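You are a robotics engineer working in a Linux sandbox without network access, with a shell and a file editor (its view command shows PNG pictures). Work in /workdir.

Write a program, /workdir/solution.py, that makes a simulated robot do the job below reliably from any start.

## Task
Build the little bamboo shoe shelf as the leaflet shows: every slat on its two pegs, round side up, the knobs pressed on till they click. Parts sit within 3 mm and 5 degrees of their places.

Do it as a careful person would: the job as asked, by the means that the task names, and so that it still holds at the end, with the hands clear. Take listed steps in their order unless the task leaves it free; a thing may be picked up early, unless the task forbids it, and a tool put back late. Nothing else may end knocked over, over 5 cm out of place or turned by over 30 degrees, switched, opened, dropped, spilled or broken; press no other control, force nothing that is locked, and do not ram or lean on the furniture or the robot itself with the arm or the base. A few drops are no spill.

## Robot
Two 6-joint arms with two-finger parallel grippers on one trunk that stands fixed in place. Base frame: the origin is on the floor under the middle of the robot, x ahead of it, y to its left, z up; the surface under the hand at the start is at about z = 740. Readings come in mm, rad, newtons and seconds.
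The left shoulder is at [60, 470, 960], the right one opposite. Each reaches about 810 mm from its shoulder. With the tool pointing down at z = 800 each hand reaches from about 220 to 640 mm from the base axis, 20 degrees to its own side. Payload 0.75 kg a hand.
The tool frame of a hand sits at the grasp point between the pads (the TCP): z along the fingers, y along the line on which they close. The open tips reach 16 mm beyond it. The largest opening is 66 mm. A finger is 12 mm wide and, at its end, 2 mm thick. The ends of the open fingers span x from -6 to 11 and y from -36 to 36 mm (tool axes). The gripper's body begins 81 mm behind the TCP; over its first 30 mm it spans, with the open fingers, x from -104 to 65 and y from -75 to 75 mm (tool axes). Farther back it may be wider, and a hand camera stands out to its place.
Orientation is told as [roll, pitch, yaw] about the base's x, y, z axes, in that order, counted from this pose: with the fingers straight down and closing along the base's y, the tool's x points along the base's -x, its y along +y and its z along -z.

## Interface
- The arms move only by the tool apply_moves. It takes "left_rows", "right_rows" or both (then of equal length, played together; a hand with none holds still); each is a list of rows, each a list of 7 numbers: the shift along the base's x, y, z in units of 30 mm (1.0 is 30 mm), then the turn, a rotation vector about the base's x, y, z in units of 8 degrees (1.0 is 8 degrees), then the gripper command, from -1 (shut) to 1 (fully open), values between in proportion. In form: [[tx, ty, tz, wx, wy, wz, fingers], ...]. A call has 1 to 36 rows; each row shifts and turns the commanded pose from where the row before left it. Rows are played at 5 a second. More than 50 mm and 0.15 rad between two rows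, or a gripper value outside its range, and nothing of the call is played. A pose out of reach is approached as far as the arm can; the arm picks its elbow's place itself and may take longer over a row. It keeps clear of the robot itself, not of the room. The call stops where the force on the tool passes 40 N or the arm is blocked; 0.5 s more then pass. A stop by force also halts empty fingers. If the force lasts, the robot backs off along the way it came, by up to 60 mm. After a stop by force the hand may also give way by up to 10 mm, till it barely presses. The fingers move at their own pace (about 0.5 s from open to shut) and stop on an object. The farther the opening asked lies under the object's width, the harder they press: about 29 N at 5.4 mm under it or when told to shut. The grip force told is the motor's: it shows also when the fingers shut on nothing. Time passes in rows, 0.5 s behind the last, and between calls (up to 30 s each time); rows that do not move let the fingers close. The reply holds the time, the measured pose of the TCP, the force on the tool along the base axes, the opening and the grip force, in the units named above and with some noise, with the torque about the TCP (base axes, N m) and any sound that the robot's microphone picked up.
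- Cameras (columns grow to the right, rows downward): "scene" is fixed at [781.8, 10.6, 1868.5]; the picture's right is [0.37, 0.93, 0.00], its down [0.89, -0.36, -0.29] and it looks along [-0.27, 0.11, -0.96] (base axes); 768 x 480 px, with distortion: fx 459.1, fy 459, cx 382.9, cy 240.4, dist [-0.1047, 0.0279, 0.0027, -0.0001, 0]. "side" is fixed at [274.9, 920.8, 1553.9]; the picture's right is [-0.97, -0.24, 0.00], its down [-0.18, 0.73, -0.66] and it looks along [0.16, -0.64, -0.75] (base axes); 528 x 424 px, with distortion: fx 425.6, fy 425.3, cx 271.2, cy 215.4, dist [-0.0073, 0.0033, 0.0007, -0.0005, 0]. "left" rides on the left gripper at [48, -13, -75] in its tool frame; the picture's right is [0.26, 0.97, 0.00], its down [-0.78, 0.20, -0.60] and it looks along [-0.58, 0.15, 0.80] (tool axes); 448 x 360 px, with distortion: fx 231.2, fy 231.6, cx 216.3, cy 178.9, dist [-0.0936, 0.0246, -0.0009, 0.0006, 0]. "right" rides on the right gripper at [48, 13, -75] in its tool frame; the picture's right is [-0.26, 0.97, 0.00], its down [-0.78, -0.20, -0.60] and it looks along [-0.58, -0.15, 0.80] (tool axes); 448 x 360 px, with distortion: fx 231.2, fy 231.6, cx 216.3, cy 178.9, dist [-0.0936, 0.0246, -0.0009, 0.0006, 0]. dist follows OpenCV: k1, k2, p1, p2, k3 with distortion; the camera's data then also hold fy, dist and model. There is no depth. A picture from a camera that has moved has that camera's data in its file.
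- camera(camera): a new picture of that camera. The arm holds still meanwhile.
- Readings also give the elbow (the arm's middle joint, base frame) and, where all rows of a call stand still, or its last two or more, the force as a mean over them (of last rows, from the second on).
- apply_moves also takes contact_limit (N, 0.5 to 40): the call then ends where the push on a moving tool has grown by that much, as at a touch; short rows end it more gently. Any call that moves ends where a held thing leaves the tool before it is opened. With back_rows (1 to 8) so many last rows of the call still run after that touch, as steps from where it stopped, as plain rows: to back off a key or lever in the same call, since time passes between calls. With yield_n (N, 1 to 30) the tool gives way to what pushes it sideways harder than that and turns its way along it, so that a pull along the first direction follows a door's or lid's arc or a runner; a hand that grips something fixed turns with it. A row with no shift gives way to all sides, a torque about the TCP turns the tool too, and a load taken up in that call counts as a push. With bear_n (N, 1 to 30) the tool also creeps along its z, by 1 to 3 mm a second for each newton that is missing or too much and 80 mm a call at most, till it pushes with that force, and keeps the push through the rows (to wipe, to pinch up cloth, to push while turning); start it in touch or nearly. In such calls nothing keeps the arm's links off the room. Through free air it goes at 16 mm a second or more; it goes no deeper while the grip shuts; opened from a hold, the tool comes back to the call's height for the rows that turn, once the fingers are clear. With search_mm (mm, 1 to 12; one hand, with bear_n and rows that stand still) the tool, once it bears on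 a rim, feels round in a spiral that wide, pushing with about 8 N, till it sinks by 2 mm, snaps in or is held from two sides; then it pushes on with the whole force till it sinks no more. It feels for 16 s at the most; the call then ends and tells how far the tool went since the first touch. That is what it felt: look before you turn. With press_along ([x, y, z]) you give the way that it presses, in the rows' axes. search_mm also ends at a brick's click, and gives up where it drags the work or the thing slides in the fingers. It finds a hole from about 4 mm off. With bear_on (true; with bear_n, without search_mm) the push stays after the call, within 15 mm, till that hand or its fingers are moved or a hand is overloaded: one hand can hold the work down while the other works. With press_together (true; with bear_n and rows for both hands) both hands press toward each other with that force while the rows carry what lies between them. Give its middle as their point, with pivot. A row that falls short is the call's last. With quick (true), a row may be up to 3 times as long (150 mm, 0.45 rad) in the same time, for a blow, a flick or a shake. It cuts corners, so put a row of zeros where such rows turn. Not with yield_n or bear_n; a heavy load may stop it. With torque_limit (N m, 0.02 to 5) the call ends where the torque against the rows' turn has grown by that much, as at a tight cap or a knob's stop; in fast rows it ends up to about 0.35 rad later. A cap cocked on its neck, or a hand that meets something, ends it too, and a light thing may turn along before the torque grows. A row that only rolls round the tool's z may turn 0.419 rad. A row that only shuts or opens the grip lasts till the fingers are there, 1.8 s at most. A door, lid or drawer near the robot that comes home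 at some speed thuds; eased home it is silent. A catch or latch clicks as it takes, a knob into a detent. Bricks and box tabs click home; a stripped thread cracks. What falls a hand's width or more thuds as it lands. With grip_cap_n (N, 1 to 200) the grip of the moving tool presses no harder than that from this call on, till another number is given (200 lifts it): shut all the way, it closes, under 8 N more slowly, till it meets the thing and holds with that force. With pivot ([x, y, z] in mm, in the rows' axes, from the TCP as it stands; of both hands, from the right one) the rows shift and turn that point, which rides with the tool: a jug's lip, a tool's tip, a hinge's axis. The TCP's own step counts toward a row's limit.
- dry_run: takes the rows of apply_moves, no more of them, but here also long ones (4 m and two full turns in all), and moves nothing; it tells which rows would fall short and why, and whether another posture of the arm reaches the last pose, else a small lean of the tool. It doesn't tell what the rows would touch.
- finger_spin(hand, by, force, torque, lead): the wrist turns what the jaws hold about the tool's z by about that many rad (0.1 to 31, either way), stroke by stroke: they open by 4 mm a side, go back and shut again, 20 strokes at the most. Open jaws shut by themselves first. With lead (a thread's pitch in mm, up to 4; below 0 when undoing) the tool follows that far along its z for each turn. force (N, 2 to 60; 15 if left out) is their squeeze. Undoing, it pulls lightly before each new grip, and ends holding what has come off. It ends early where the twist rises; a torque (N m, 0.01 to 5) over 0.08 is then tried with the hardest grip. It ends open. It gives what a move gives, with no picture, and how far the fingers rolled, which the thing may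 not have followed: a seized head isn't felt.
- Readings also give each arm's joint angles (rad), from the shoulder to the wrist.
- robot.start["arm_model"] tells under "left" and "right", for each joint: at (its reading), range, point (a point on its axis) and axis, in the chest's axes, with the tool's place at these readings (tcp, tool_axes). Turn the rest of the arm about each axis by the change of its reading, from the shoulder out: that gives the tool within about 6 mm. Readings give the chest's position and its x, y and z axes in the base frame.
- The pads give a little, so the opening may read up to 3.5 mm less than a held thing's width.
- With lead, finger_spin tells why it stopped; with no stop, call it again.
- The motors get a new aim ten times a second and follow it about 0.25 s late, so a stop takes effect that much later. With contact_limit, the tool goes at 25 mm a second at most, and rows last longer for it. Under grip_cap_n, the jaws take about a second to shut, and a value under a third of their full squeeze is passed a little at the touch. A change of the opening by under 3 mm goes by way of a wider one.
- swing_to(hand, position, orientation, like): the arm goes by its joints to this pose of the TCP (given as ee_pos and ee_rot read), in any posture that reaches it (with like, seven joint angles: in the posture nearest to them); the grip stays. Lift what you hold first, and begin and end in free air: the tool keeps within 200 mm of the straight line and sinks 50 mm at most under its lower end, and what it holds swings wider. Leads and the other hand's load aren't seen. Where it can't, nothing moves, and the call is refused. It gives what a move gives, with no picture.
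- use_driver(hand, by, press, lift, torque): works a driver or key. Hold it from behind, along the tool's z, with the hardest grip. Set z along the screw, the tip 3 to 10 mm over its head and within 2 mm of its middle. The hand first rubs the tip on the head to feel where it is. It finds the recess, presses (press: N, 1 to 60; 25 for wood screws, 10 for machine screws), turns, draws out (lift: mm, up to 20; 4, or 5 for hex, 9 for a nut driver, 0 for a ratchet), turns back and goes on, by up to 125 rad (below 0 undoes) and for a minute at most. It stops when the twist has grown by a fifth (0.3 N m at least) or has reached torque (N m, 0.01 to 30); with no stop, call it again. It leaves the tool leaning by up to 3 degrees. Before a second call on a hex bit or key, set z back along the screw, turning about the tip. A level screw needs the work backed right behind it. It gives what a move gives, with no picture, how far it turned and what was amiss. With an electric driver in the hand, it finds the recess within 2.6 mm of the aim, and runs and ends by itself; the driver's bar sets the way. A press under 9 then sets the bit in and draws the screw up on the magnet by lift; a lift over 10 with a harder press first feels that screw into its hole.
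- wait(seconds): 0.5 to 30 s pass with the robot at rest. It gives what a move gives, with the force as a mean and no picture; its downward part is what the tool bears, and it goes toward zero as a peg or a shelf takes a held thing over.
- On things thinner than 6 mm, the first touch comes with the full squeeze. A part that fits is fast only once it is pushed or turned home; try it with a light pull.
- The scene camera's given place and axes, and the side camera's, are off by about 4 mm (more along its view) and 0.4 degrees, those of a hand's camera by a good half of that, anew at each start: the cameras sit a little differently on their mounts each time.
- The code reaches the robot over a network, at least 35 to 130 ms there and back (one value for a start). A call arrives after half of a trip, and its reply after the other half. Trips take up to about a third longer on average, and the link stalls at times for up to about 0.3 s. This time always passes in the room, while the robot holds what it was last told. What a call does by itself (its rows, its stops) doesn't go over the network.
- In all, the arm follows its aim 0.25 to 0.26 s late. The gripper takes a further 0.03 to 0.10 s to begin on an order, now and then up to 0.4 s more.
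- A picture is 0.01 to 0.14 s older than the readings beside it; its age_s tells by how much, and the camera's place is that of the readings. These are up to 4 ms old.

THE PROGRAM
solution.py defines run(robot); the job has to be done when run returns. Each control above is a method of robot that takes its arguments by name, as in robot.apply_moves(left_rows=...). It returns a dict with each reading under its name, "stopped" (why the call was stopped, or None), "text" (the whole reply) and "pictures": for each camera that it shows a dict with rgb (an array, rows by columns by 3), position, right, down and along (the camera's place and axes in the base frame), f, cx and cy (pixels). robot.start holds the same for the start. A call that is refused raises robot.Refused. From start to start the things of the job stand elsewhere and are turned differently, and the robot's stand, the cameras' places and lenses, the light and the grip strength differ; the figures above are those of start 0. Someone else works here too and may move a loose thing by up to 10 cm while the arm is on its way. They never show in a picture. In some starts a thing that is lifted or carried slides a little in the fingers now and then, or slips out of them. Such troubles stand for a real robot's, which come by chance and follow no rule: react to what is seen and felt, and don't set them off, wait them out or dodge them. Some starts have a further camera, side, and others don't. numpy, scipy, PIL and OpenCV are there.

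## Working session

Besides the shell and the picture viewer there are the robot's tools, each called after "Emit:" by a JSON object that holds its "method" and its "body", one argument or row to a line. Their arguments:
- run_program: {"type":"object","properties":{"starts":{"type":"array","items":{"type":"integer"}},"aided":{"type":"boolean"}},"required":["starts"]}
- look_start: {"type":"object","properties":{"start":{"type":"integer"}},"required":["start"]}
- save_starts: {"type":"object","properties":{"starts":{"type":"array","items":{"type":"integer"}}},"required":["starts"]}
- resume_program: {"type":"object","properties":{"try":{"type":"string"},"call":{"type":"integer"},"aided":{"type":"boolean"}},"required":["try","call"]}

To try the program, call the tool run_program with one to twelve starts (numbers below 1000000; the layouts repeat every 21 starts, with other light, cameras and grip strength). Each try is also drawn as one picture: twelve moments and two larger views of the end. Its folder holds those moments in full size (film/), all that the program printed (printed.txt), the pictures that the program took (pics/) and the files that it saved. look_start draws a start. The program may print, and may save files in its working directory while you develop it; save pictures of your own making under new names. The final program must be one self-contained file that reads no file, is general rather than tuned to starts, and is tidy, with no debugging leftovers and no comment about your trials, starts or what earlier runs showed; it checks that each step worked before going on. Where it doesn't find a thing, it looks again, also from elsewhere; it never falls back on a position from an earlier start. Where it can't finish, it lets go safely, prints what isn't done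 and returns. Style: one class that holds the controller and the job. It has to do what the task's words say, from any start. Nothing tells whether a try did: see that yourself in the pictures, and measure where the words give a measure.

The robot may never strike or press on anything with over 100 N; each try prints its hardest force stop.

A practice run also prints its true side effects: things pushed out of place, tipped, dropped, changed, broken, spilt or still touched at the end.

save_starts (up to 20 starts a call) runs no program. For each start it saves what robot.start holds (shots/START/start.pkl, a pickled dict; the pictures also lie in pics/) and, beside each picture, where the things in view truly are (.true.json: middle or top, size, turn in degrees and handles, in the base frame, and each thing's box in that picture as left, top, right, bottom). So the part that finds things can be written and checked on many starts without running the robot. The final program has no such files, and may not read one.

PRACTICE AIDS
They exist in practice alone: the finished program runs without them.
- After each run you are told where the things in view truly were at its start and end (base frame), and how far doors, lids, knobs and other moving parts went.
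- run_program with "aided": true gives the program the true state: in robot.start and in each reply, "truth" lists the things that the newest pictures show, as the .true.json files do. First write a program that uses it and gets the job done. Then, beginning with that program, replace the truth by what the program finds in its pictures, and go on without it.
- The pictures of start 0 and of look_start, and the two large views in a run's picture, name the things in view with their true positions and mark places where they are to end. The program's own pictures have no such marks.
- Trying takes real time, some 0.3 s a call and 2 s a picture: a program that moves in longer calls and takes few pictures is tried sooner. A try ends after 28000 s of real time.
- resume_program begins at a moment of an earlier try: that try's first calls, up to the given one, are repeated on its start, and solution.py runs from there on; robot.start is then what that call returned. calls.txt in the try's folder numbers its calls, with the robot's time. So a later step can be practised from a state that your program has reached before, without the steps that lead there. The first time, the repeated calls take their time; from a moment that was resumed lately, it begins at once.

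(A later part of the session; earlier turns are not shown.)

View /workdir/v/a.png

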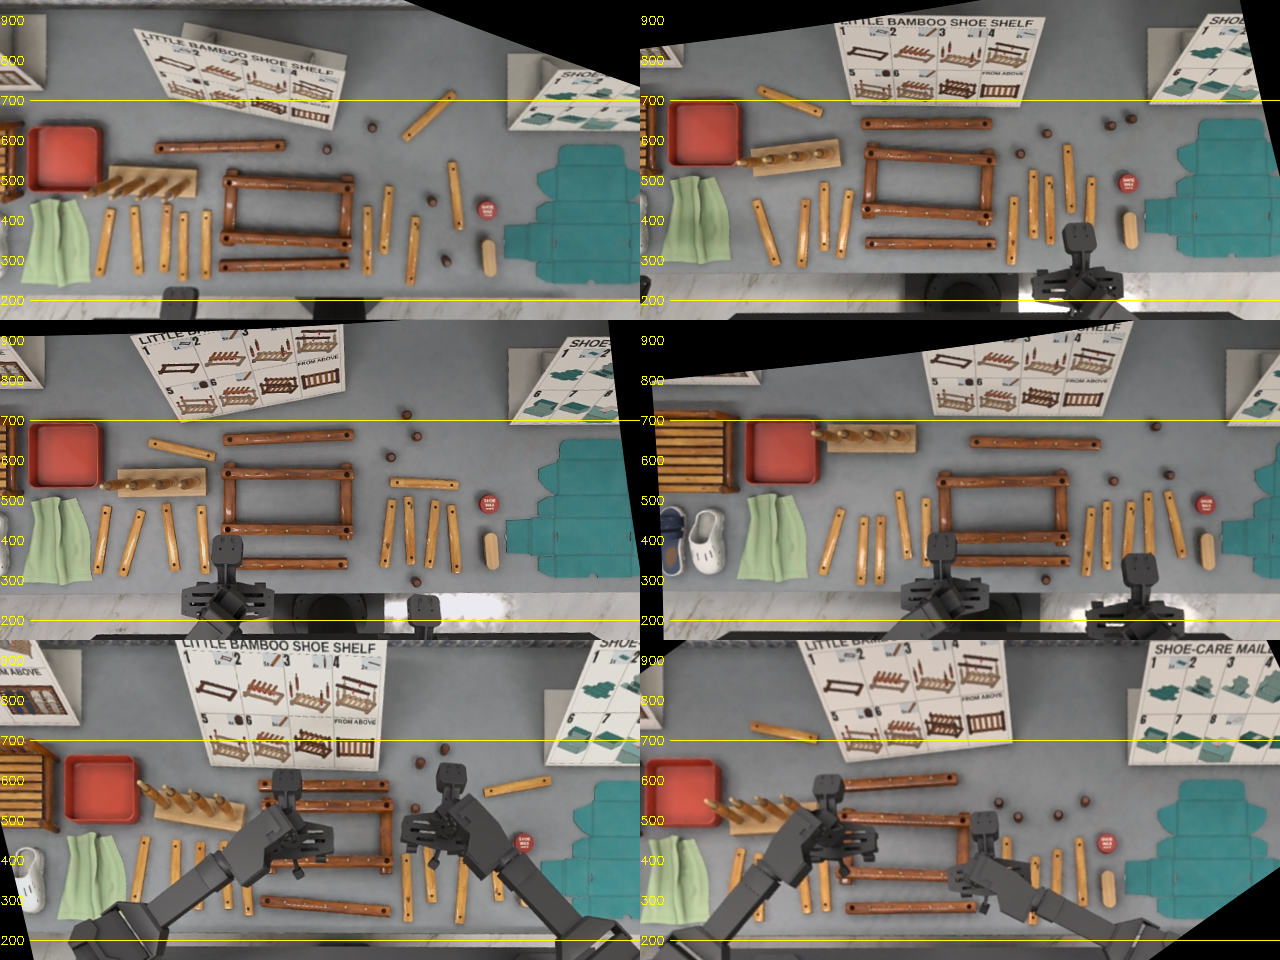

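```bash
cd /workdir && ls -la && cat core.py
```

```text
total 130752
drwxr-xr-x  7 agent agent     4096 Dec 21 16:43 .
drwxr-xr-x 22 root  root      4096 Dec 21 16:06 ..
-rw-r--r--  1 agent agent 59663414 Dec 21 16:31 ba0.pkl
-rw-r--r--  1 agent agent     2534 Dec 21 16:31 ba0.py
-rw-r--r--  1 agent agent 74047786 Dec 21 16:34 ba1.pkl
-rw-r--r--  1 agent agent     4918 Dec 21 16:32 ba1.py
-rw-r--r--  1 agent agent     8512 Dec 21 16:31 core.py
-rw-r--r--  1 agent agent     1761 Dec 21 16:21 lib0.py
-rw-r--r--  1 agent agent      816 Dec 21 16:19 mont.py
drwxr-xr-x  2 agent agent     4096 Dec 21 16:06 pics
drwxr-xr-x  7 agent agent     4096 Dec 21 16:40 runs
drwxr-xr-x 23 agent agent     4096 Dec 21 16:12 shots
-rw-r--r--  1 agent agent     2410 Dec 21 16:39 solution.py
drwxr-xr-x  3 agent agent     4096 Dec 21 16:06 start0
-rw-r--r--  1 agent agent      504 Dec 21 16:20 t1.py
-rw-r--r--  1 agent agent      366 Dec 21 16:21 t2.py
-rw-r--r--  1 agent agent      669 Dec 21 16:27 t3.py
-rw-r--r--  1 agent agent      561 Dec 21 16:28 t4.py
-rw-r--r--  1 agent agent     2117 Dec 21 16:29 t5.py
-rw-r--r--  1 agent agent    69208 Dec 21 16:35 t6.pkl
-rw-r--r--  1 agent agent     2383 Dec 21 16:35 t6.py
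-rw-r--r--  1 agent agent     1485 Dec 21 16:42 t7.py
-rw-r--r--  1 agent agent     1443 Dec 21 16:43 t8.py
drwxr-xr-x  2 agent agent     4096 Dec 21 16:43 v
-rw-r--r--  1 agent agent     2335 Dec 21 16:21 vis.py
import numpy as np, cv2
from types import SimpleNamespace as NS
from scipy.spatial import ConvexHull
from scipy.ndimage import gaussian_filter1d
from vis import *
TABLE,DARK,LIGHT,PEG,HOLE,POST,KNOB,BLOCK,HAND,DOWEL=range(10)
COL=np.array([(128,128,128),(125,62,27),(200,142,60),(165,128,75),(32,20,12),(150,88,32),(62,38,30),(170,132,82),(34,34,34),(170,135,80)],float)
def contrast():
    W=np.zeros((len(COL),len(COL),3))
    for a,ca in enumerate(COL):
        for b,cb in enumerate(COL):
            if a!=b:
                S=0.25**2*(np.outer(ca,ca)+np.outer(cb,cb))+8**2*np.eye(3)+8**2
                w=np.linalg.solve(S,ca-cb); d2=w@(ca-cb)
                if d2>3: W[a,b]=w/d2
    return W
W=contrast()
D0=dict(rl=162,rw=14,rh=20,ra=4,rb=5,rc=0.5,rcb=2,hy=144,hr=6.6,py=48,pr=3,pt=1.5,pc=3,ph=30,
 sx=70,fz=16,cl=95,cw=14,cy=144,ch=16,ca=3,cb=4,
 sl=85,sw=11.5,sh=8.6,sa=3,sb=5,sc=0.8,shr=3.8,
 ot=19,ob=124,oh=164,orr=11.7,odr=5.8,odt=3.5,odc=4,
 kr=11.5,kh=30,kc=8,kt=7,bl=112,bw=32,bh=26,bz=7,bp=56,
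 fa=8.5,fb=-2,ft=2,fx=17,fy=13,fi=3,ff=-14)
def lathe(prof,x=0,y=0,n=16):
    a=np.arange(n)*2*np.pi/n; k=2/(1+np.cos(np.pi/n))
    return np.array([(x+r*k*np.cos(t),y+r*k*np.sin(t),z) for r,z in prof for t in a])
def bar(prof,l,along,at=0,z=0):
    return np.array([((at+s*w,e*l,z+h) if along==1 else (e*l,at+s*w,z+h)) for w,h in prof for s in(-1,1) for e in(-1,1)])
def solids(D):
    d=NS(**D)
    def rail(x,z):
        prof=[(d.rw-d.rcb,0),(d.rw,d.rcb),(d.rw,d.rh-d.ra),(d.rw-d.rb*.35,d.rh-d.rc-(d.ra-d.rc)*.3),(d.rw-d.rb,d.rh-d.rc),(2,d.rh)]
        S=[(bar(prof,d.rl,1,x,z),DARK,1)]
        S+=[(lathe([(d.hr,z+d.rh-.1),(d.hr,z+d.rh+.1)],x,s*d.hy,20),HOLE,1) for s in(-1,1)]
        S+=[(lathe([(d.pr,z+d.rh-1),(d.pr,z+d.ph-d.pc),(d.pt,z+d.ph)],x,k*d.py,12),PEG,1) for k in range(-2,3)]
        return S
    cp=[(d.cw-d.rcb,0),(d.cw,d.rcb),(d.cw,d.ch-d.ca),(d.cw-d.cb*.35,d.ch-d.ca*.3),(d.cw-d.cb,d.ch)]
    sp=[(d.sw,0),(d.sw,d.sh-d.sa),(d.sw-d.sb*.35,d.sh-d.sc-(d.sa-d.sc)*.35),(d.sw-d.sb,d.sh-d.sc),(2,d.sh)]
    def finger(s):
        w=np.array([(d.fa,0,16),(d.fb,0,16),(d.fa,d.ft,16),(d.fb,d.ft,16)]+[(d.fa+(x-d.fa)*1.5,d.ft+(d.fy-d.ft)*1.5,-38) for x in (d.fx,)]+[(d.fa+(d.fx-d.fa)*1.5,d.fi*1.5,-38),(d.fb+(d.ff-d.fb)*1.5,d.fi*1.5,-38),(d.fb+(d.ff-d.fb)*1.5,d.ft+(d.fy-d.ft)*1.5,-38)])
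        b=np.array([(x,y,z) for x,z in((22,-34),(30,-45),(30,-58),(24,-90),(-27,-90),(-27,-50),(-21,-34)) for y in(4,25)])
        return [(w*[1,s,1],HAND,1),(b*[1,s,1],HAND,0)]
    return dict(rail=rail(0,0),frame=rail(-d.sx,d.fz)+rail(d.sx,d.fz)+[(bar(cp,d.cl,0,s*d.cy),DARK,1) for s in(-1,1)],
      slat=[(bar(sp,d.sl,0),LIGHT,1)]+[(lathe([(d.shr,d.sh-.2),(d.shr,d.sh+.1)],s*d.sx,0,16),HOLE,1) for s in(-1,1)],
      post=[(lathe([(d.orr,d.ot),(d.orr,d.ob)],n=24),POST,1),(lathe([(d.odr,d.ob-1),(d.odr,d.oh-d.odc),(d.odt,d.oh)]),DOWEL,1),(lathe([(d.odt,0),(d.odr,d.odc),(d.odr,d.ot+1)]),DOWEL,1)],
      knob=[(lathe([(d.kr,0),(d.kr,d.kh-d.kc),(d.kt,d.kh)],n=24),KNOB,1)],
      holder=[(bar([(d.bw,0),(d.bw,d.bh)],d.bl,1),BLOCK,1)],fm=finger(-1),fp=finger(1))
def shape(sol):
    s=NS(planes=[],ball=[],mat=[]); rows=[]; off=0
    for k,(V,mat,sharp) in enumerate(sol):
        h=ConvexHull(V); eq=h.equations
        s.planes.append(np.unique(eq.round(4),axis=0)); c=(V.min(0)+V.max(0))/2; s.ball.append(np.r_[c,np.linalg.norm(V-c,axis=1).max()]); s.mat.append(mat)
        for f,(tri,nb) in enumerate(zip(h.simplices,h.neighbors)):
            for c,g in enumerate(nb):
                if sharp and g>f and eq[f,:3]@eq[g,:3]<0.99999:
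                    i,j=np.delete(tri,c); L=np.linalg.norm(V[j]-V[i]); n=max(1,round(L/1.5))
                    if L<0.5: continue
                    for t in (np.arange(n)+.5)/n: rows.append(np.r_[V[i]+t*(V[j]-V[i]),(V[j]-V[i])/L,eq[f,:3],eq[g,:3],k,off+i,off+j,t])
        off+=len(V)
    s.rows=np.array(rows); s.V=np.vstack([v[0] for v in sol]); return s
def shapes(D): return {k:shape(v) for k,v in solids(D).items()}
def unit(v): return v/np.linalg.norm(v,axis=-1,keepdims=True)
def outline(p,C,parts,gap=3):
    """parts: list of (shape,pose)"""
    eye=C[:3,3]; out=[]; Ci=inv(C); h,w=p['rgb'].shape[:2]
    for k,(s,M) in enumerate(parts):
        r=s.rows; v=r[:,:3]-ap(inv(M),eye)
        i=np.nonzero(((v*r[:,6:9]).sum(1)>0)!=((v*r[:,9:12]).sum(1)>0))[0]
        N=unit(np.cross(r[i,3:6],v[i])); N*=np.sign((N*(r[i,6:9]+r[i,9:12])).sum(1))[:,None]
        out.append(np.c_[ap(M,r[i,:3]),r[i,3:6]@M[:3,:3].T,N@M[:3,:3].T,np.full(len(i),k),r[i,12],np.array(s.mat)[r[i,12].astype(int)],i])
    o=np.vstack(out); q=ap(Ci,o[:,:3]); o=o[(q[:,2]>15)&(np.hypot(q[:,0],q[:,1])<1.5*q[:,2])]
    u=proj(p,C,o[:,:3]); ok=(u>4).all(1)&(u<[w-5,h-5]).all(1); o=o[ok]; u=u[ok]
    _,i=np.unique(np.c_[u//gap,o[:,9:11]],axis=0,return_index=True); o=o[i]; u=u[i]
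    X,t,N=o[:,:3],o[:,3:6],o[:,6:9]; part,sol,mat,row=o[:,9:].astype(int).T
    n=unit(proj(p,C,X+.05*t)-u)[:,::-1]*[1,-1]; n*=np.sign((n*(proj(p,C,X+.05*N)-u)).sum(1))[:,None]
    dist=np.linalg.norm(X-eye,axis=1); side=N*(dist*2.5/p['f'])[:,None]
    rays=unit(np.vstack([X,X+side,X-side])-eye); depth=np.full(len(rays),1e5); hit=np.zeros(len(rays),int); own=np.tile(part*100+sol,3)
    for k,(s,M) in enumerate(parts):
        e=ap(inv(M),eye); d=rays@M[:3,:3]
        for j,(pl,b,m) in enumerate(zip(s.planes,s.ball,s.mat)):
            c=b[:3]-e; i=np.nonzero((c@c-(d@c)**2<b[3]**2)&(own!=k*100+j))[0]
            if not len(i): continue
            den=d[i]@pl[:,:3].T; tt=-(pl[:,:3]@e+pl[:,3])/np.where(np.abs(den)<1e-9,1e-9,den)
            t0=np.where(den<0,tt,0).max(1); t1=np.where(den>=0,tt,1e5).min(1)
            g=(t0<t1)&(t0<depth[i]); depth[i[g]]=t0[g]; hit[i[g]]=m
    depth=depth.reshape(3,-1); other=hit.reshape(3,-1)[1]
    ok=(depth[0]>dist-1.2)&(depth[1:].min(0)>dist-6-dist*7/p['f'])&W[mat,other].any(1)
    return NS(X=X[ok],u=u[ok],n=n[ok],part=part[ok],mat=mat[ok],other=other[ok],row=row[ok],sol=sol[ok])
def balance(p,C):
    im=p['rgb'].astype(np.float32); g=np.mgrid[260:690:10,-500:600:10].reshape(2,-1).T; P=np.c_[g,np.full(len(g),740)]
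    q=ap(inv(C),P); P=P[(q[:,2]>15)&(np.hypot(q[:,0],q[:,1])<1.4*q[:,2])]; u=proj(p,C,P).round().astype(int)
    u=u[(u>=0).all(1)&(u<im.shape[1::-1]).all(1)]; c=im[u[:,1],u[:,0]]; c=c[(np.ptp(c,axis=1)<0.25*c.max(1))&(c.max(1)>65)]
    return im*(128/np.median(c,axis=0)) if len(c)>20 else im
def search(im,o,u,reach):
    L=int(np.ceil(reach))+4; s=np.arange(-L,L+1.); t=o.n[:,::-1]*[1,-1]; prof=0
    for k in(-1,0,1):
        m=(u[:,None]+s[None,:,None]*o.n[:,None]+k*t[:,None]).astype(np.float32)
        prof=prof+cv2.remap(im,m[...,0],m[...,1],cv2.INTER_LINEAR,borderMode=cv2.BORDER_REPLICATE)/3
    g=-gaussian_filter1d((prof*W[o.mat,o.other][:,None]).sum(2),1.0,axis=1,order=1,mode='nearest')*4
    a,b,c=g[:,:-2],g[:,1:-1],g[:,2:]; s=s[1:-1]
    sc=np.where((b>=a)&(b>c)&(np.abs(s)<=reach+.5)&(b>0.15),b*np.exp(-.5*(s/reach)**2),0)
    j=sc.argmax(1); i=np.arange(len(j)); a,b,c=a[i,j],b[i,j],c[i,j]
    off=s[j]+.5*(a-c)/np.minimum(a-2*b+c,-1e-6)
    return off,np.where(sc[i,j]>0,np.minimum(b,0.8)/0.8,0)
def response(im,o,sig):
    b=cv2.GaussianBlur(im,(0,0),sig); gy,gx=np.gradient(b,axis=(0,1)); G=np.concatenate([gx,gy],2); w=W[o.mat,o.other]
    k=-np.c_[w*o.n[:,:1],w*o.n[:,1:]]*2.5*np.hypot(sig,1.2)
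    def f(u):
        u=u.astype(np.float32); return np.clip((cv2.remap(G[...,:3].copy(),u[...,0],u[...,1],1)*k[:,:3]+cv2.remap(G[...,3:].copy(),u[...,0],u[...,1],1)*k[:,3:]).sum(-1),-.3,.8)
    return f
def grad(p,C,o):
    """d(n.u)/dX"""
    u=proj(p,C,o.X); return np.stack([((proj(p,C,o.X+.01*e)-u)*o.n).sum(1)*100 for e in np.eye(3)],1)
def move(M,v):
    return T(Rot.from_rotvec(v[3:]).as_matrix()@M[:3,:3],M[:3,3]+v[:3])
def coarse(p,im,C,parts,nw,span=7):
    o=outline(p,C,parts,6); k=o.part<nw; o=NS(**{a:b[k] for a,b in vars(o).items()})
    f=response(im,o,3); a=np.radians(np.arange(-span,span+.1,1.0)); cand=np.array([(x,y,z) for x in a for y in a for z in np.radians([-3,0,3])])
    Cs=[C@T(R) for R in Rot.from_rotvec(cand).as_matrix()]
    sc=f(np.array([proj(p,c,o.X) for c in Cs])).mean(1); return Cs[sc.argmax()],sc.max()
def draw(p,o,off=None,w=None,sc=2):
    im=cv2.resize(p['rgb'][:,:,::-1],None,fx=sc,fy=sc,interpolation=cv2.INTER_CUBIC)
    for i,u in enumerate(o.u):
        c=(0,255,0) if off is None or (w[i]>0 and abs(off[i])<1) else (0,255,255) if w[i]>0 else (0,0,255)
        cv2.circle(im,tuple(int(round(((x+.5)*sc-.5)*8)) for x in u),6,c,-1,cv2.LINE_AA,3)
    return im
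```

```bash
cd /workdir && cat vis.py && cat lib0.py && cat ba0.py && cat t6.py
```

```text
import numpy as np, cv2, pickle, json
from scipy.spatial.transform import Rotation as Rot
R0=np.diag([-1.,1,-1])
def rot(rpy): return Rot.from_euler('xyz',rpy).as_matrix()@R0
def T(R=np.eye(3),p=(0,0,0)):
    M=np.eye(4); M[:3,:3]=R; M[:3,3]=p; return M
def Rz(a): return Rot.from_euler('z',a,degrees=True).as_matrix()
def ap(M,P): return np.asarray(P,float)@M[:3,:3].T+M[:3,3]
def ex(v): return T(Rot.from_rotvec(v[3:]).as_matrix(),v[:3])
def lg(M): return np.r_[M[:3,3],Rot.from_matrix(M[:3,:3]).as_rotvec()]
inv=np.linalg.inv
def campose(p):
    R=np.c_[p['right'],p['down'],p['along']]; u,_,v=np.linalg.svd(R); return T(u@v,p['position'])
def proj(p,C,P):
    q=ap(inv(C),P); x=q[...,0]/q[...,2]; y=q[...,1]/q[...,2]; k1,k2,p1,p2,k3=p['dist']; r=x*x+y*y
    g=1+k1*r+k2*r*r+k3*r**3
    return np.stack([p['f']*(x*g+2*p1*x*y+p2*(r+2*x*x))+p['cx'],p['fy']*(y*g+p1*(r+2*y*y)+2*p2*x*y)+p['cy']],-1)
def tool(rep,h): return T(rot(rep[h+'_ee_rot']),rep[h+'_ee_pos'])
def pics(run):
    out=[]
    for tag,rep in pickle.load(open(run+'/log.pkl','rb')):
        if tag=='cam':
            for c,p in rep['pictures'].items(): out.append((c,p,last))
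        else: last=rep
    return out
J6=[0,1,3,4,5,6]
class Kin:
    def __init__(s,start,h):
        m=start['arm_model'][h]; c=np.array([0,0,960.])
        s.at=np.array(m['at'])[J6]; s.pt=np.array(m['point'])[J6]+c; s.ax=np.array(m['axis'])[J6]; s.ax/=np.linalg.norm(s.ax,axis=1)[:,None]
        u,_,v=np.linalg.svd(np.array(m['tool_axes']).T); s.M=T(u@v,np.array(m['tcp'])+c); s.rng=np.array(m['range'])[J6]
    def chain(s,q):
        M=np.eye(4); P=[];A=[]
        for p,a,d in zip(s.pt,s.ax,q-s.at):
            P.append(ap(M,p)); A.append(M[:3,:3]@a)
            R=Rot.from_rotvec(a*d).as_matrix(); M=M@T(R,p-R@p)
        return M@s.M,np.array(P),np.array(A)
    def fk(s,q): return s.chain(q)[0]
    def jac(s,q):
        M,P,A=s.chain(q); return M,np.r_[np.cross(A,M[:3,3]-P).T,A.T]
    def ik(s,X,q):
        q=np.array(q,float)
        for i in range(50):
            M,J=s.jac(q); e=diff(X,M); d=np.linalg.lstsq(J,e,rcond=None)[0]; q+=d/max(1,np.abs(d).max()/0.3)
            if np.abs(d).max()<1e-7: break
        return q
def diff(A,B): return np.r_[A[:3,3]-B[:3,3],Rot.from_matrix(A[:3,:3]@B[:3,:3].T).as_rotvec()]
def jq(rep,h): return np.array(rep[h+'_joint angles'])[J6]
import numpy as np, pickle, time, os
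from scipy.spatial.transform import Rotation as Rot
R0=np.diag([-1.,1,-1])
def rot(rpy): return Rot.from_euler('xyz',rpy).as_matrix()@R0
class B:
    def __init__(s,robot):
        s.r=robot; s.last=robot.start; s.log=[]
        s.cmd={h:[np.array(robot.start[h+'_ee_pos'],float),rot(robot.start[h+'_ee_rot'])] for h in('left','right')}
        s.g={h:min(1,robot.start[h+'_opening']/33-1) for h in('left','right')}
    def rec(s,tag,rep):
        s.last=rep; s.log.append((tag,rep)); return rep
    def pose(s,h): return np.array(s.last[h+'_ee_pos']),rot(s.last[h+'_ee_rot'])
    def go(s,h,p,rpy=None,g=None,step=30,hold=4,**kw):
        p0,Ra=s.cmd[h]; p=np.array(p,float); Rb=Ra if rpy is None else rot(np.radians(rpy))
        if g is not None: s.g[h]=g
        w=Rot.from_matrix(Rb@Ra.T).as_rotvec()
        n=int(max(1,np.ceil(np.linalg.norm(p-p0)/step),np.ceil(np.linalg.norm(w)/0.13)))
        rows=[[*((p-p0)/n/30),*(np.degrees(w)/n/8),s.g[h]]]*n+[[0]*6+[s.g[h]]]*hold
        rows=[[float(x) for x in r] for r in rows]
        t=time.time()
        for i in range(0,len(rows),36):
            rep=s.rec('go',s.r.apply_moves(**{h+'_rows':rows[i:i+36]},**kw))
        s.cmd[h]=[p,Rb]; rep['cmd']=(h,p,Rb)
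        q,Q=s.pose(h)
        print(h,'cmd',p.round(1),rpy,'err',(q-p).round(1),np.degrees(Rot.from_matrix(Q@Rb.T).as_rotvec()).round(2),'F',rep[h+'_ft_force'],'open',rep[h+'_opening'],rep[h+'_finger_force'],rep['stopped'],'t',rep['time_s'],'real %.1f'%(time.time()-t),list(rep.get('pictures',{})))
        return rep
    def cam(s,c):
        t=time.time(); rep=s.rec('cam',s.r.camera(camera=c)); print('cam',c,'real %.1f'%(time.time()-t)); return rep
    def save(s): pickle.dump(s.log,open('log.pkl','wb'))
from core import *; from mont import mont
import sys,time
np.set_printoptions(suppress=True,linewidth=200,precision=2)
def truth_parts(st):
    out=[];posts=[]
    for t in st:
        c=t['centre']; n=t['name']
        if n=='shelf frame': out.append(['frame',T(Rz(t['yaw']+90),(c[0],c[1],740))])
        if n=='top rail': out.append(['rail',T(Rz(t['yaw']+90),(c[0],c[1],740))])
        if n=='bamboo slat': out.append(['slat',T(Rz(t['yaw']+90),(c[0],c[1],740))])
        if n=='bamboo post': posts.append(np.array(c[:2])); yaw=t['yaw']
    posts.append(2*posts[2]-posts[1]-(posts[2]-2*posts[1]+posts[0])/2)
    out+=[['post',T(p=(*c,747))] for c in posts]; out.append(['holder',T(Rz(yaw+90),(*np.mean(posts,0),740))])
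    return out
def fit(p,im,C,parts,nw,sched=(12,8,5,3,3)):
    for r in sched:
        o=outline(p,C,parts); off,w=search(im,o,o.u,r); g=grad(p,C,o); J=-np.c_[g,np.cross(o.X-C[:3,3],g)]; w=w*(o.part<nw); d=np.zeros(6)
        for it in range(6):
            ww=w/(1+((off-J@d)/(r/4))**2); d=np.linalg.solve((J.T*ww)@J+np.diag([.01]*3+[400]*3),(J.T*ww)@off)
        C=move(C,d)
    return C,o,off,w
def fingers(S,X,op): return [(S['fm'],X@T(p=(0,-op/2,0))),(S['fp'],X@T(p=(0,op/2,0)))]
if __name__=='__main__':
    S=shapes(D0); data=[]
    for run in ('runs/004_start0','runs/005_start3','runs/005_start19'):
        P=pics(run); parts=truth_parts(json.load(open(f"shots/{run.split('start')[1]}/pics/000_scene.true.json"))['things']); views=[]; ims=[]; mnt={}
        for h in('left','right'): mnt[h]=np.median([lg(inv(tool(rep,c))@campose(p)) for c,p,rep in P if c==h],0)
        for c,p,rep in P:
            if c not in mnt: continue
            t=time.time()
            C=campose(p); im=balance(p,C); pl=[(S[k],M) for k,M in parts]; X=C@inv(ex(mnt[c]))
            C,sc=coarse(p,im,C,pl+fingers(S,X,rep[c+'_opening']),len(pl))
            for sch in((12,8),(5,3,3)): C,o,off,w=fit(p,im,C,pl+fingers(S,C@inv(ex(mnt[c])),rep[c+'_opening']),len(pl),sch)
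            d=diff(C,campose(p)); k=o.part<len(pl); good=np.mean(((w>0)&(abs(off)<1.2))[k])
            if good<.6 or len(views)%9==0: print(c,len(views),round(sc,2),len(off),round(good,2),d[:3],np.degrees(d[3:]),round(time.time()-t,1))
            views.append(dict(h=c,p=p,rep=rep,C=C,good=good,mnt=mnt[c])); ims.append(draw(p,o,off,w))
        data.append(dict(run=run,parts=parts,views=views))
        if '004' in run: cv2.imwrite('v/a.png',np.vstack([np.hstack([ims[1],ims[3]]),np.hstack([ims[8],ims[16]])]))
    pickle.dump(data,open('ba0.pkl','wb'))
from core import *
np.set_printoptions(suppress=True,linewidth=200,precision=1)
D,data=pickle.load(open('ba1.pkl','rb'))
def torque(k,q):
    M,P,A=k.chain(q); tcp=M[:3,3]
    pts=[(1,(P[1]+P[2])/2,0.8),(2,(P[2]+P[3])/2,0.8),(3,P[4],0.45),(4,P[5],0.15),(5,ap(M,[-10,0,-85]),0.55)]
    t=np.zeros(6)
    for j,c,m in pts:
        for i in range(j+1): t[i]+=A[i]@np.cross(c-P[i],[0,0,-9.81*m])/1000
    return t
out=[]
for d in data[1:]:
    L=pickle.load(open(d['run']+'/log.pkl','rb')); st=L[0][1]
    for h in('left','right'):
        k=Kin(st,h); rows=[]; prev=None
        for v in d['views']:
            if v['h']!=h: continue
            Xr=campose(v['p'])@inv(ex(v['mnt'])); q=k.ik(Xr,jq(v['rep'],h)); Xt=v['C']@inv(d['mount'][h]); qt=k.ik(Xt,q)
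            _,p,R=v['rep']['cmd']; qc=k.ik(T(R,p),q)
            rows.append((q,qt,qc,torque(k,q),Xt,Xr))
        out.append((k,rows))
        if d is data[1]:
          for r in rows[:14]: print(h,'q',r[0].round(1),'dq',1000*(r[1]-r[0]),'lag',1000*(r[0]-r[2]),'tau',r[3][1:5])
pickle.dump(out,open('t6.pkl','wb'))
def feats(k,r,opt,mid):
    q,qt,qc,tau,Xt,Xr=r; M,J=k.jac(q); cols=[J]
    if 'g' in opt: cols.append((J*tau)[:,1:5])
    if 's' in opt: cols.append((J*np.tanh(tau/0.05))[:,3:5])
    if 'l' in opt: cols.append(J*(q-qc-mid)*50)
    if 'b' in opt:
        x=M[:3,3]-[400,0,740]; B=np.eye(6); B[:3,3:]=-np.array([[0,-x[2],x[1]],[x[2],0,-x[0]],[-x[1],x[0],0]]); cols.append(B)
    if 'm' in opt: B=np.zeros((6,6)); B[:3,:3]=M[:3,:3]; B[3:,3:]=M[:3,:3]; cols.append(B)
    if 'q' in opt: cols+= [J*np.sin(q),J*np.cos(q)]
    return np.hstack(cols),diff(Xt,Xr)
Wt=np.array([1,1,1,250,250,250.])
np.set_printoptions(precision=2)
for opt in ('','g','gb','gbm','gbms','gbml','gbmls','gbmlsq'):
    res=[]
    for k,rows in out:
        mid=np.mean([r[0]-r[2] for r in rows],0); F=[feats(k,r,opt,mid) for r in rows]; e=[]
        for i in range(len(F)):
            A=np.vstack([f[0]*Wt[:,None] for j,f in enumerate(F) if j!=i]); b=np.concatenate([f[1]*Wt for j,f in enumerate(F) if j!=i])
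            x=np.linalg.solve(A.T@A+1e-3*np.eye(A.shape[1]),A.T@b); e.append(F[i][1]-F[i][0]@x)
        e=np.array(e); res.append(np.r_[e[:,:3].std(0),np.degrees(e[:,3:].std(0))])
        if opt=='gbmls': print('   ',x[:6]*1000,x[6:10]*1000,x[10:12]*1000,x[12:18]*1000,x[18:21],x[21:24]*1000,x[24:27],x[27:]*1000)
    print(opt,*res)
```

```bash
cd /workdir && cat t8.py && cat ba1.py | head -70 && cat solution.py && python3 -c "
import pickle,numpy as np
s=pickle.load(open('shots/0/start.pkl','rb'))
print(s.keys())
print(s['arm_model'])
for c,p in s['pictures'].items(): print(c,{k:v for k,v in p.items() if k!='rgb'})
"
```

```text
from core import *
np.set_printoptions(suppress=True,linewidth=200,precision=1)
st=pickle.load(open('shots/0/start.pkl','rb'))
def ray(p,u):
    K=np.array([[p['f'],0,p['cx']],[0,p['fy'],p['cy']],[0,0,1]]); C=campose(p)
    x=cv2.undistortPoints(np.array([[u]],float)-.33,K,np.array(p['dist']))[0,0]; return C[:3,3],unit(C[:3,:3]@np.r_[x,1])
Q=[]
for a,b in zip([(363.3,316.7),(528.3,286.7),(589.3,336.7),(372.7,379.3)],[(225,151.7),(136.7,257.3),(45,154),(166.7,57.7)]):
    A=[];B=[]
    for o,d in (ray(st['pictures']['scene'],a),ray(st['pictures']['side'],b)):
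        M=np.eye(3)-np.outer(d,d); A.append(M); B.append(M@o)
    Q.append(np.linalg.lstsq(np.vstack(A),np.concatenate(B),rcond=None)[0]); print(Q[-1])
print([np.linalg.norm(Q[i]-Q[i-1]).round(0) for i in range(4)],Q[2]-Q[1],Q[3]-Q[0])
ims=[]
for s in (0,4,13,15,3,9):
    p=pickle.load(open(f'shots/{s}/start.pkl','rb'))['pictures']['scene']; C=campose(p); im=balance(p,C)
    g=np.mgrid[150:950:2.5,850:-750:-2.5]; P=np.dstack([g[0],g[1],np.full(g[0].shape,746.)]); u=proj(p,C,P).astype(np.float32)
    o=np.clip(cv2.remap(im,u[...,0],u[...,1],1),0,255).astype(np.uint8)[::-1,:,::-1].copy()
    for x in range(200,901,100): cv2.putText(o,str(x),(0,int((950-x)/2.5)+4),0,.4,(0,255,255),1); cv2.line(o,(30,int((950-x)/2.5)),(640,int((950-x)/2.5)),(0,255,255),1) if x in(200,700) else 0
    ims.append(o)
cv2.imwrite('v/a.png',np.vstack([np.hstack(ims[i:i+2]) for i in(0,2,4)]))
from ba0 import *
import scipy.sparse as sp
data=pickle.load(open('ba0.pkl','rb'))
D=dict(D0); D['py']=50
def back(p,C,u,z):
    K=np.array([[p['f'],0,p['cx']],[0,p['fy'],p['cy']],[0,0,1]])
    x=cv2.undistortPoints(np.array([[u]],float),K,np.array(p['dist']))[0,0]; d=C[:3,:3]@np.r_[x,1]; return C[:3,3]+d*(z-C[2,3])/d[2]
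p=pickle.load(open('shots/0/start.pkl','rb'))['pictures']['scene']; C=campose(p); S=shapes(D)
C,*_=fit(p,balance(p,C),C,[(S[k],M) for k,M in data[0]['parts']],99,(6,4,3,2))
for u in [(214.7,239),(244,287),(360,296.3),(324.3,334)]: data[0]['parts'].append(['knob',T(p=(*back(p,C,u,755)[:2],740))])
fixed={'rl','ot','bz','bp'}; names=[k for k in D if k not in fixed]
idx={}; n=len(names)
def al(key,m):
    global n
    if key not in idx: idx[key]=n; n+=m
    return idx[key]
for r,d in enumerate(data):
    d['mount']={v['h']:ex(v['mnt']) for v in d['views']}; d['m0']=dict(d['mount'])
    for h in d['mount']: al((r,h),6)
    for k in range(len(d['parts'])): al((r,'p',k),6)
    for i,v in enumerate(d['views']): al((r,'v',i),6); v['im']=balance(v['p'],v['C'])
    for h in d['mount']: al((r,h,'b'),10)
bias=np.zeros(n)
for it,reach in enumerate((8,6,5,4,3,3,2.5,2.5,2,2,2)):
    S=shapes(D); dV={}
    for a,k in enumerate(names):
        s2=solids({**D,k:D[k]+.01})
        for kind in S: dV.setdefault(kind,[]).append((np.vstack([x[0] for x in s2[kind]])-S[kind].V)*100)
    dV={k:np.array(v) for k,v in dV.items()}
    Js=[];offs=[];ws=[]; mats=[]
    for r,d in enumerate(data):
        for i,v in enumerate(d['views']):
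            h=v['h']; C=v['C']; p=v['p']; X=C@inv(d['mount'][h]); nw=len(d['parts']); kinds=[k for k,M in d['parts']]+['fm','fp']
            pl=[(S[k],M) for k,M in d['parts']]+fingers(S,X,v['rep'][h+'_opening'])
            o=outline(p,C,pl); b=bias[idx[(r,h,'b')]+o.mat]; off,w=search(v['im'],o,o.u+b[:,None]*o.n,reach); g=grad(p,C,o); v['o']=(o,off,w)
            J=np.zeros((len(off),n),np.float32); J[np.arange(len(off)),idx[(r,h,'b')]+o.mat]=1
            for k in np.unique(o.part):
                m=o.part==k; s,M=pl[k]; rr=s.rows[o.row[m]]; a,bb,t=rr[:,13].astype(int),rr[:,14].astype(int),rr[:,15:16]
                dv=dV[kinds[k]]; J[m,:len(names)]=np.einsum('dnk,nk->nd',dv[:,a]*(1-t)+dv[:,bb]*t,g[m]@M[:3,:3])
                Jc=-np.c_[g[m],np.cross(o.X[m]-C[:3,3],g[m])]
                if k<nw:
                    j=idx[(r,'p',k)]; J[m,j:j+6]=np.c_[g[m],np.cross(o.X[m]-M[:3,3],g[m])]; j=idx[(r,'v',i)]; J[m,j:j+6]=Jc
                else:
                    j=idx[(r,h)]; J[m,j:j+6]=np.c_[Jc[:,:3]@X[:3,:3],Jc[:,3:]@X[:3,:3]]
            Js.append(sp.csr_matrix(J)); offs.append(off); ws.append(w); mats.append(o.mat)
    J=sp.vstack(Js).tocsr().astype(float); off=np.concatenate(offs); w=np.concatenate(ws); mat=np.concatenate(mats)
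    pr=np.zeros(n); e=np.zeros(n); pr[:len(names)]=20; e[:len(names)]=[0.3*(D0[k]-D[k]) if k!='py' else 0 for k in names]
    for key,j in idx.items():
        if key[1]=='p': pr[j:j+6]=[1e4,1e4,1e8,1e12,1e12,1e8] if key[2]==0 else [.1,.1,1e8,1e12,1e12,1e3]
        elif key[1]=='v': pr[j:j+6]=[.01]*3+[400]*3
        elif key[-1]=='b': pr[j:j+10]=300; e[j:j+10]=-bias[j:j+10]
        else: pr[j:j+6]=[3]*3+[1e6]*3; e[j:j+6]=diff(data[key[0]]['m0'][key[1]],data[key[0]]['mount'][key[1]])
    x=np.zeros(n)
    for k in range(4):
        ww=w/(1+((off-J@x)/(reach/4))**2); A=J.T.multiply(ww).tocsr(); x=np.linalg.solve((A@J).toarray()+np.diag(pr),A@off+pr*e)
    for a,k in enumerate(names): D[k]+=x[a]
    for k in ('rc','sc','rcb'): D[k]=max(D[k],0.2)
    for key,j in idx.items():
        d=data[key[0]]
        if key[1]=='p': d['parts'][key[2]][1]=move(d['parts'][key[2]][1],x[j:j+6])
        elif key[1]=='v': d['views'][key[2]]['C']=move(d['views'][key[2]]['C'],x[j:j+6])
        elif key[-1]=='b': bias[j:j+10]+=x[j:j+10]
        else: d['mount'][key[1]]=move(d['mount'][key[1]],x[j:j+6])
    print(it,[(m,round(np.mean(w[mat==m]>0),2).item(),round(np.median(abs(off[(mat==m)&(w>0)])),2).item()) for m in np.unique(mat).tolist()] if it in(0,10) else '')
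print({k:round(float(v),2) for k,v in D.items()})
for r,d in enumerate(data):
    for h in d['mount']: j=idx[(r,h,'b')]; e=diff(d['mount'][h],d['m0'][h]); print(r,h,bias[j+1:j+10],e[:3],np.degrees(e[3:]))
cols={m:[] for m in range(10)}
for d in data:
    for v in d['views']:
import numpy as np, pickle, time, os
from scipy.spatial.transform import Rotation as Rot
R0=np.diag([-1.,1,-1])
def rot(rpy): return Rot.from_euler('xyz',rpy).as_matrix()@R0
class B:
    def __init__(s,robot):
        s.r=robot; s.last=robot.start; s.log=[]
        s.cmd={h:[np.array(robot.start[h+'_ee_pos'],float),rot(robot.start[h+'_ee_rot'])] for h in('left','right')}
        s.g={h:min(1,robot.start[h+'_opening']/33-1) for h in('left','right')}
    def rec(s,tag,rep):
        s.last=rep; s.log.append((tag,rep)); return rep
    def pose(s,h): return np.array(s.last[h+'_ee_pos']),rot(s.last[h+'_ee_rot'])
    def go(s,h,p,rpy=None,g=None,step=30,hold=4,**kw):
        p0,Ra=s.cmd[h]; p=np.array(p,float); Rb=Ra if rpy is None else rot(np.radians(rpy))
        if g is not None: s.g[h]=g
        w=Rot.from_matrix(Rb@Ra.T).as_rotvec()
        n=int(max(1,np.ceil(np.linalg.norm(p-p0)/step),np.ceil(np.linalg.norm(w)/0.13)))
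        rows=[[*((p-p0)/n/30),*(np.degrees(w)/n/8),s.g[h]]]*n+[[0]*6+[s.g[h]]]*hold
        rows=[[float(x) for x in r] for r in rows]
        t=time.time()
        for i in range(0,len(rows),36):
            rep=s.rec('go',s.r.apply_moves(**{h+'_rows':rows[i:i+36]},**kw))
        s.cmd[h]=[p,Rb]; rep['cmd']=(h,p,Rb)
        q,Q=s.pose(h)
        print(h,'cmd',p.round(1),rpy,'err',(q-p).round(1),np.degrees(Rot.from_matrix(Q@Rb.T).as_rotvec()).round(2),'F',rep[h+'_ft_force'],'open',rep[h+'_opening'],rep[h+'_finger_force'],rep['stopped'],'t',rep['time_s'],'real %.1f'%(time.time()-t),list(rep.get('pictures',{})))
        return rep
    def cam(s,c):
        t=time.time(); rep=s.rec('cam',s.r.camera(camera=c)); print('cam',c,'real %.1f'%(time.time()-t)); return rep
    def save(s): pickle.dump(s.log,open('log.pkl','wb'))
def run(robot):
    b=B(robot); b.log.append(('start',robot.start))
    b.go('right',[250,-470,1080],[0,0,0]); b.go('right',[60,-770,1080],[0,0,-90]); 
    b.go('left',[400,250,1050],[0,0,0])
    for p,R in [([480,100,1000],Rot.from_euler('zyz',[a,-70,-42],degrees=True)) for a in (0,90,0,-90)]:
        b.go('left',p,R.as_euler('xyz',degrees=True)); b.cam('scene'); b.cam('side')
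    b.go('left',[400,250,1050],[0,0,0]); b.go('left',[330,150,900],[0,0,0]); b.cam('side')
    b.go('left',[330,150,900],[0,0,-90]); b.cam('side')
    b.go('left',[300,470,1080],[0,0,0]); b.go('left',[60,770,1080],[0,0,90]); b.cam('scene'); b.cam('side')
    b.save()
dict_keys(['stopped', 'text', 'time_s', 'left_ee_pos', 'left_ee_rot', 'left_ft_force', 'left_torque', 'left_opening', 'left_finger_force', 'left_joint angles', 'left_elbow', 'right_ee_pos', 'right_ee_rot', 'right_ft_force', 'right_torque', 'right_opening', 'right_finger_force', 'right_joint angles', 'right_elbow', 'chest position', 'chest axes', 'pictures', 'arm_model'])
{'left': {'at': [0.68853, 0.05707, 0.0, 1.39103, 0.0014, 1.70588, 0.68696], 'range': [[-3.05433, 3.05433], [-1.81514, 1.22173], [0.0, 0.0], [0.03491, 3.10669], [-3.05433, 3.05433], [-1.8326, 2.19911], [-3.05433, 3.05433]], 'point': [[60.0, 470.0, -48.0], [60.0, 470.0, 0.0], [60.0, 470.0, 0.0], [119.1, 421.4, 296.1], [272.4, 295.2, 320.6], [349.0, 232.2, 332.8], [348.0, 232.9, 228.1]], 'axis': [[0.0, 0.0, -1.0], [0.6353, 0.7722, 0.0], [0.0, 0.0, 0.0], [0.6353, 0.7722, 0.0], [-0.7664, 0.6306, -0.1224], [0.6355, 0.7721, -0.0014], [0.0103, -0.0067, 0.9999]], 'slides': [False, False, False, False, False, False, False], 'tcp': [347.1, 233.5, 133.1], 'tool_axes': [[-1.0, 0.0009, 0.0096], [0.0009, 1.0, 0.0067], [-0.0095, 0.0067, -0.9999]]}, 'right': {'at': [1.06151, 0.33929, 0.0, 1.11963, -0.00052, 1.69506, 1.05994], 'range': [[-3.05433, 3.05433], [-1.81514, 1.22173], [0.0, 0.0], [0.03491, 3.10669], [-3.05433, 3.05433], [-1.8326, 2.19911], [-3.05433, 3.05433]], 'point': [[60.0, -470.0, -48.1], [60.0, -470.0, 0.0], [60.0, -470.0, 0.0], [136.0, -333.8, 263.1], [232.9, -160.3, 285.4], [281.4, -73.5, 296.6], [280.8, -74.7, 191.9]], 'axis': [[0.0, 0.0, 1.0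], [-0.8731, 0.4875, 0.0], [0.0, 0.0, 0.0], [-0.8731, 0.4875, 0.0], [0.4844, 0.8677, 0.1118], [-0.8731, 0.4876, -0.0005], [-0.0055, -0.011, -0.9999]], 'slides': [False, False, False, False, False, False, False], 'tcp': [280.4, -75.7, 96.9], 'tool_axes': [[-1.0, -0.0008, 0.0047], [-0.0008, 0.9999, -0.011], [-0.0047, -0.011, -0.9999]]}}
scene {'position': array([ 781.8,   10.6, 1868.5]), 'right': array([0.3727, 0.928 , 0.    ]), 'down': array([ 0.8868, -0.3562, -0.2946]), 'along': array([-0.2734,  0.1098, -0.9556]), 'f': 459.1, 'cx': 382.9, 'cy': 240.4, 'fy': 459.0, 'dist': array([-1.047e-01,  2.790e-02,  2.700e-03, -1.000e-04,  0.000e+00]), 'model': 'radial', 'age_s': 0.076}
right {'position': array([ 233.6,  -61.5, 1132.3]), 'right': array([ 0.2556,  0.9667, -0.0126]), 'down': array([ 0.7791, -0.1981,  0.5948]), 'along': array([ 0.5725, -0.1618, -0.8039]), 'f': 231.2, 'cx': 216.3, 'cy': 178.9, 'fy': 231.6, 'dist': array([-0.0936,  0.0246, -0.0009,  0.0006,  0.    ]), 'model': 'radial', 'age_s': 0.028}
left {'position': array([ 301.4,  220.6, 1168.2]), 'right': array([-0.2546,  0.967 ,  0.0085]), 'down': array([0.7822, 0.2007, 0.5898]), 'along': array([ 0.5687,  0.1569, -0.8075]), 'f': 231.2, 'cx': 216.3, 'cy': 178.9, 'fy': 231.6, 'dist': array([-0.0936,  0.0246, -0.0009,  0.0006,  0.    ]), 'model': 'radial', 'age_s': 0.04}
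side {'position': array([ 274.9,  920.8, 1553.9]), 'right': array([-0.9706, -0.2408,  0.    ]), 'down': array([-0.1802,  0.7265, -0.6631]), 'along': array([ 0.1597, -0.6436, -0.7485]), 'f': 425.6, 'cx': 271.2, 'cy': 215.4, 'fy': 425.3, 'dist': array([-0.0073,  0.0033,  0.0007, -0.0005,  0.    ]), 'model': 'radial', 'age_s': 0.058}
```

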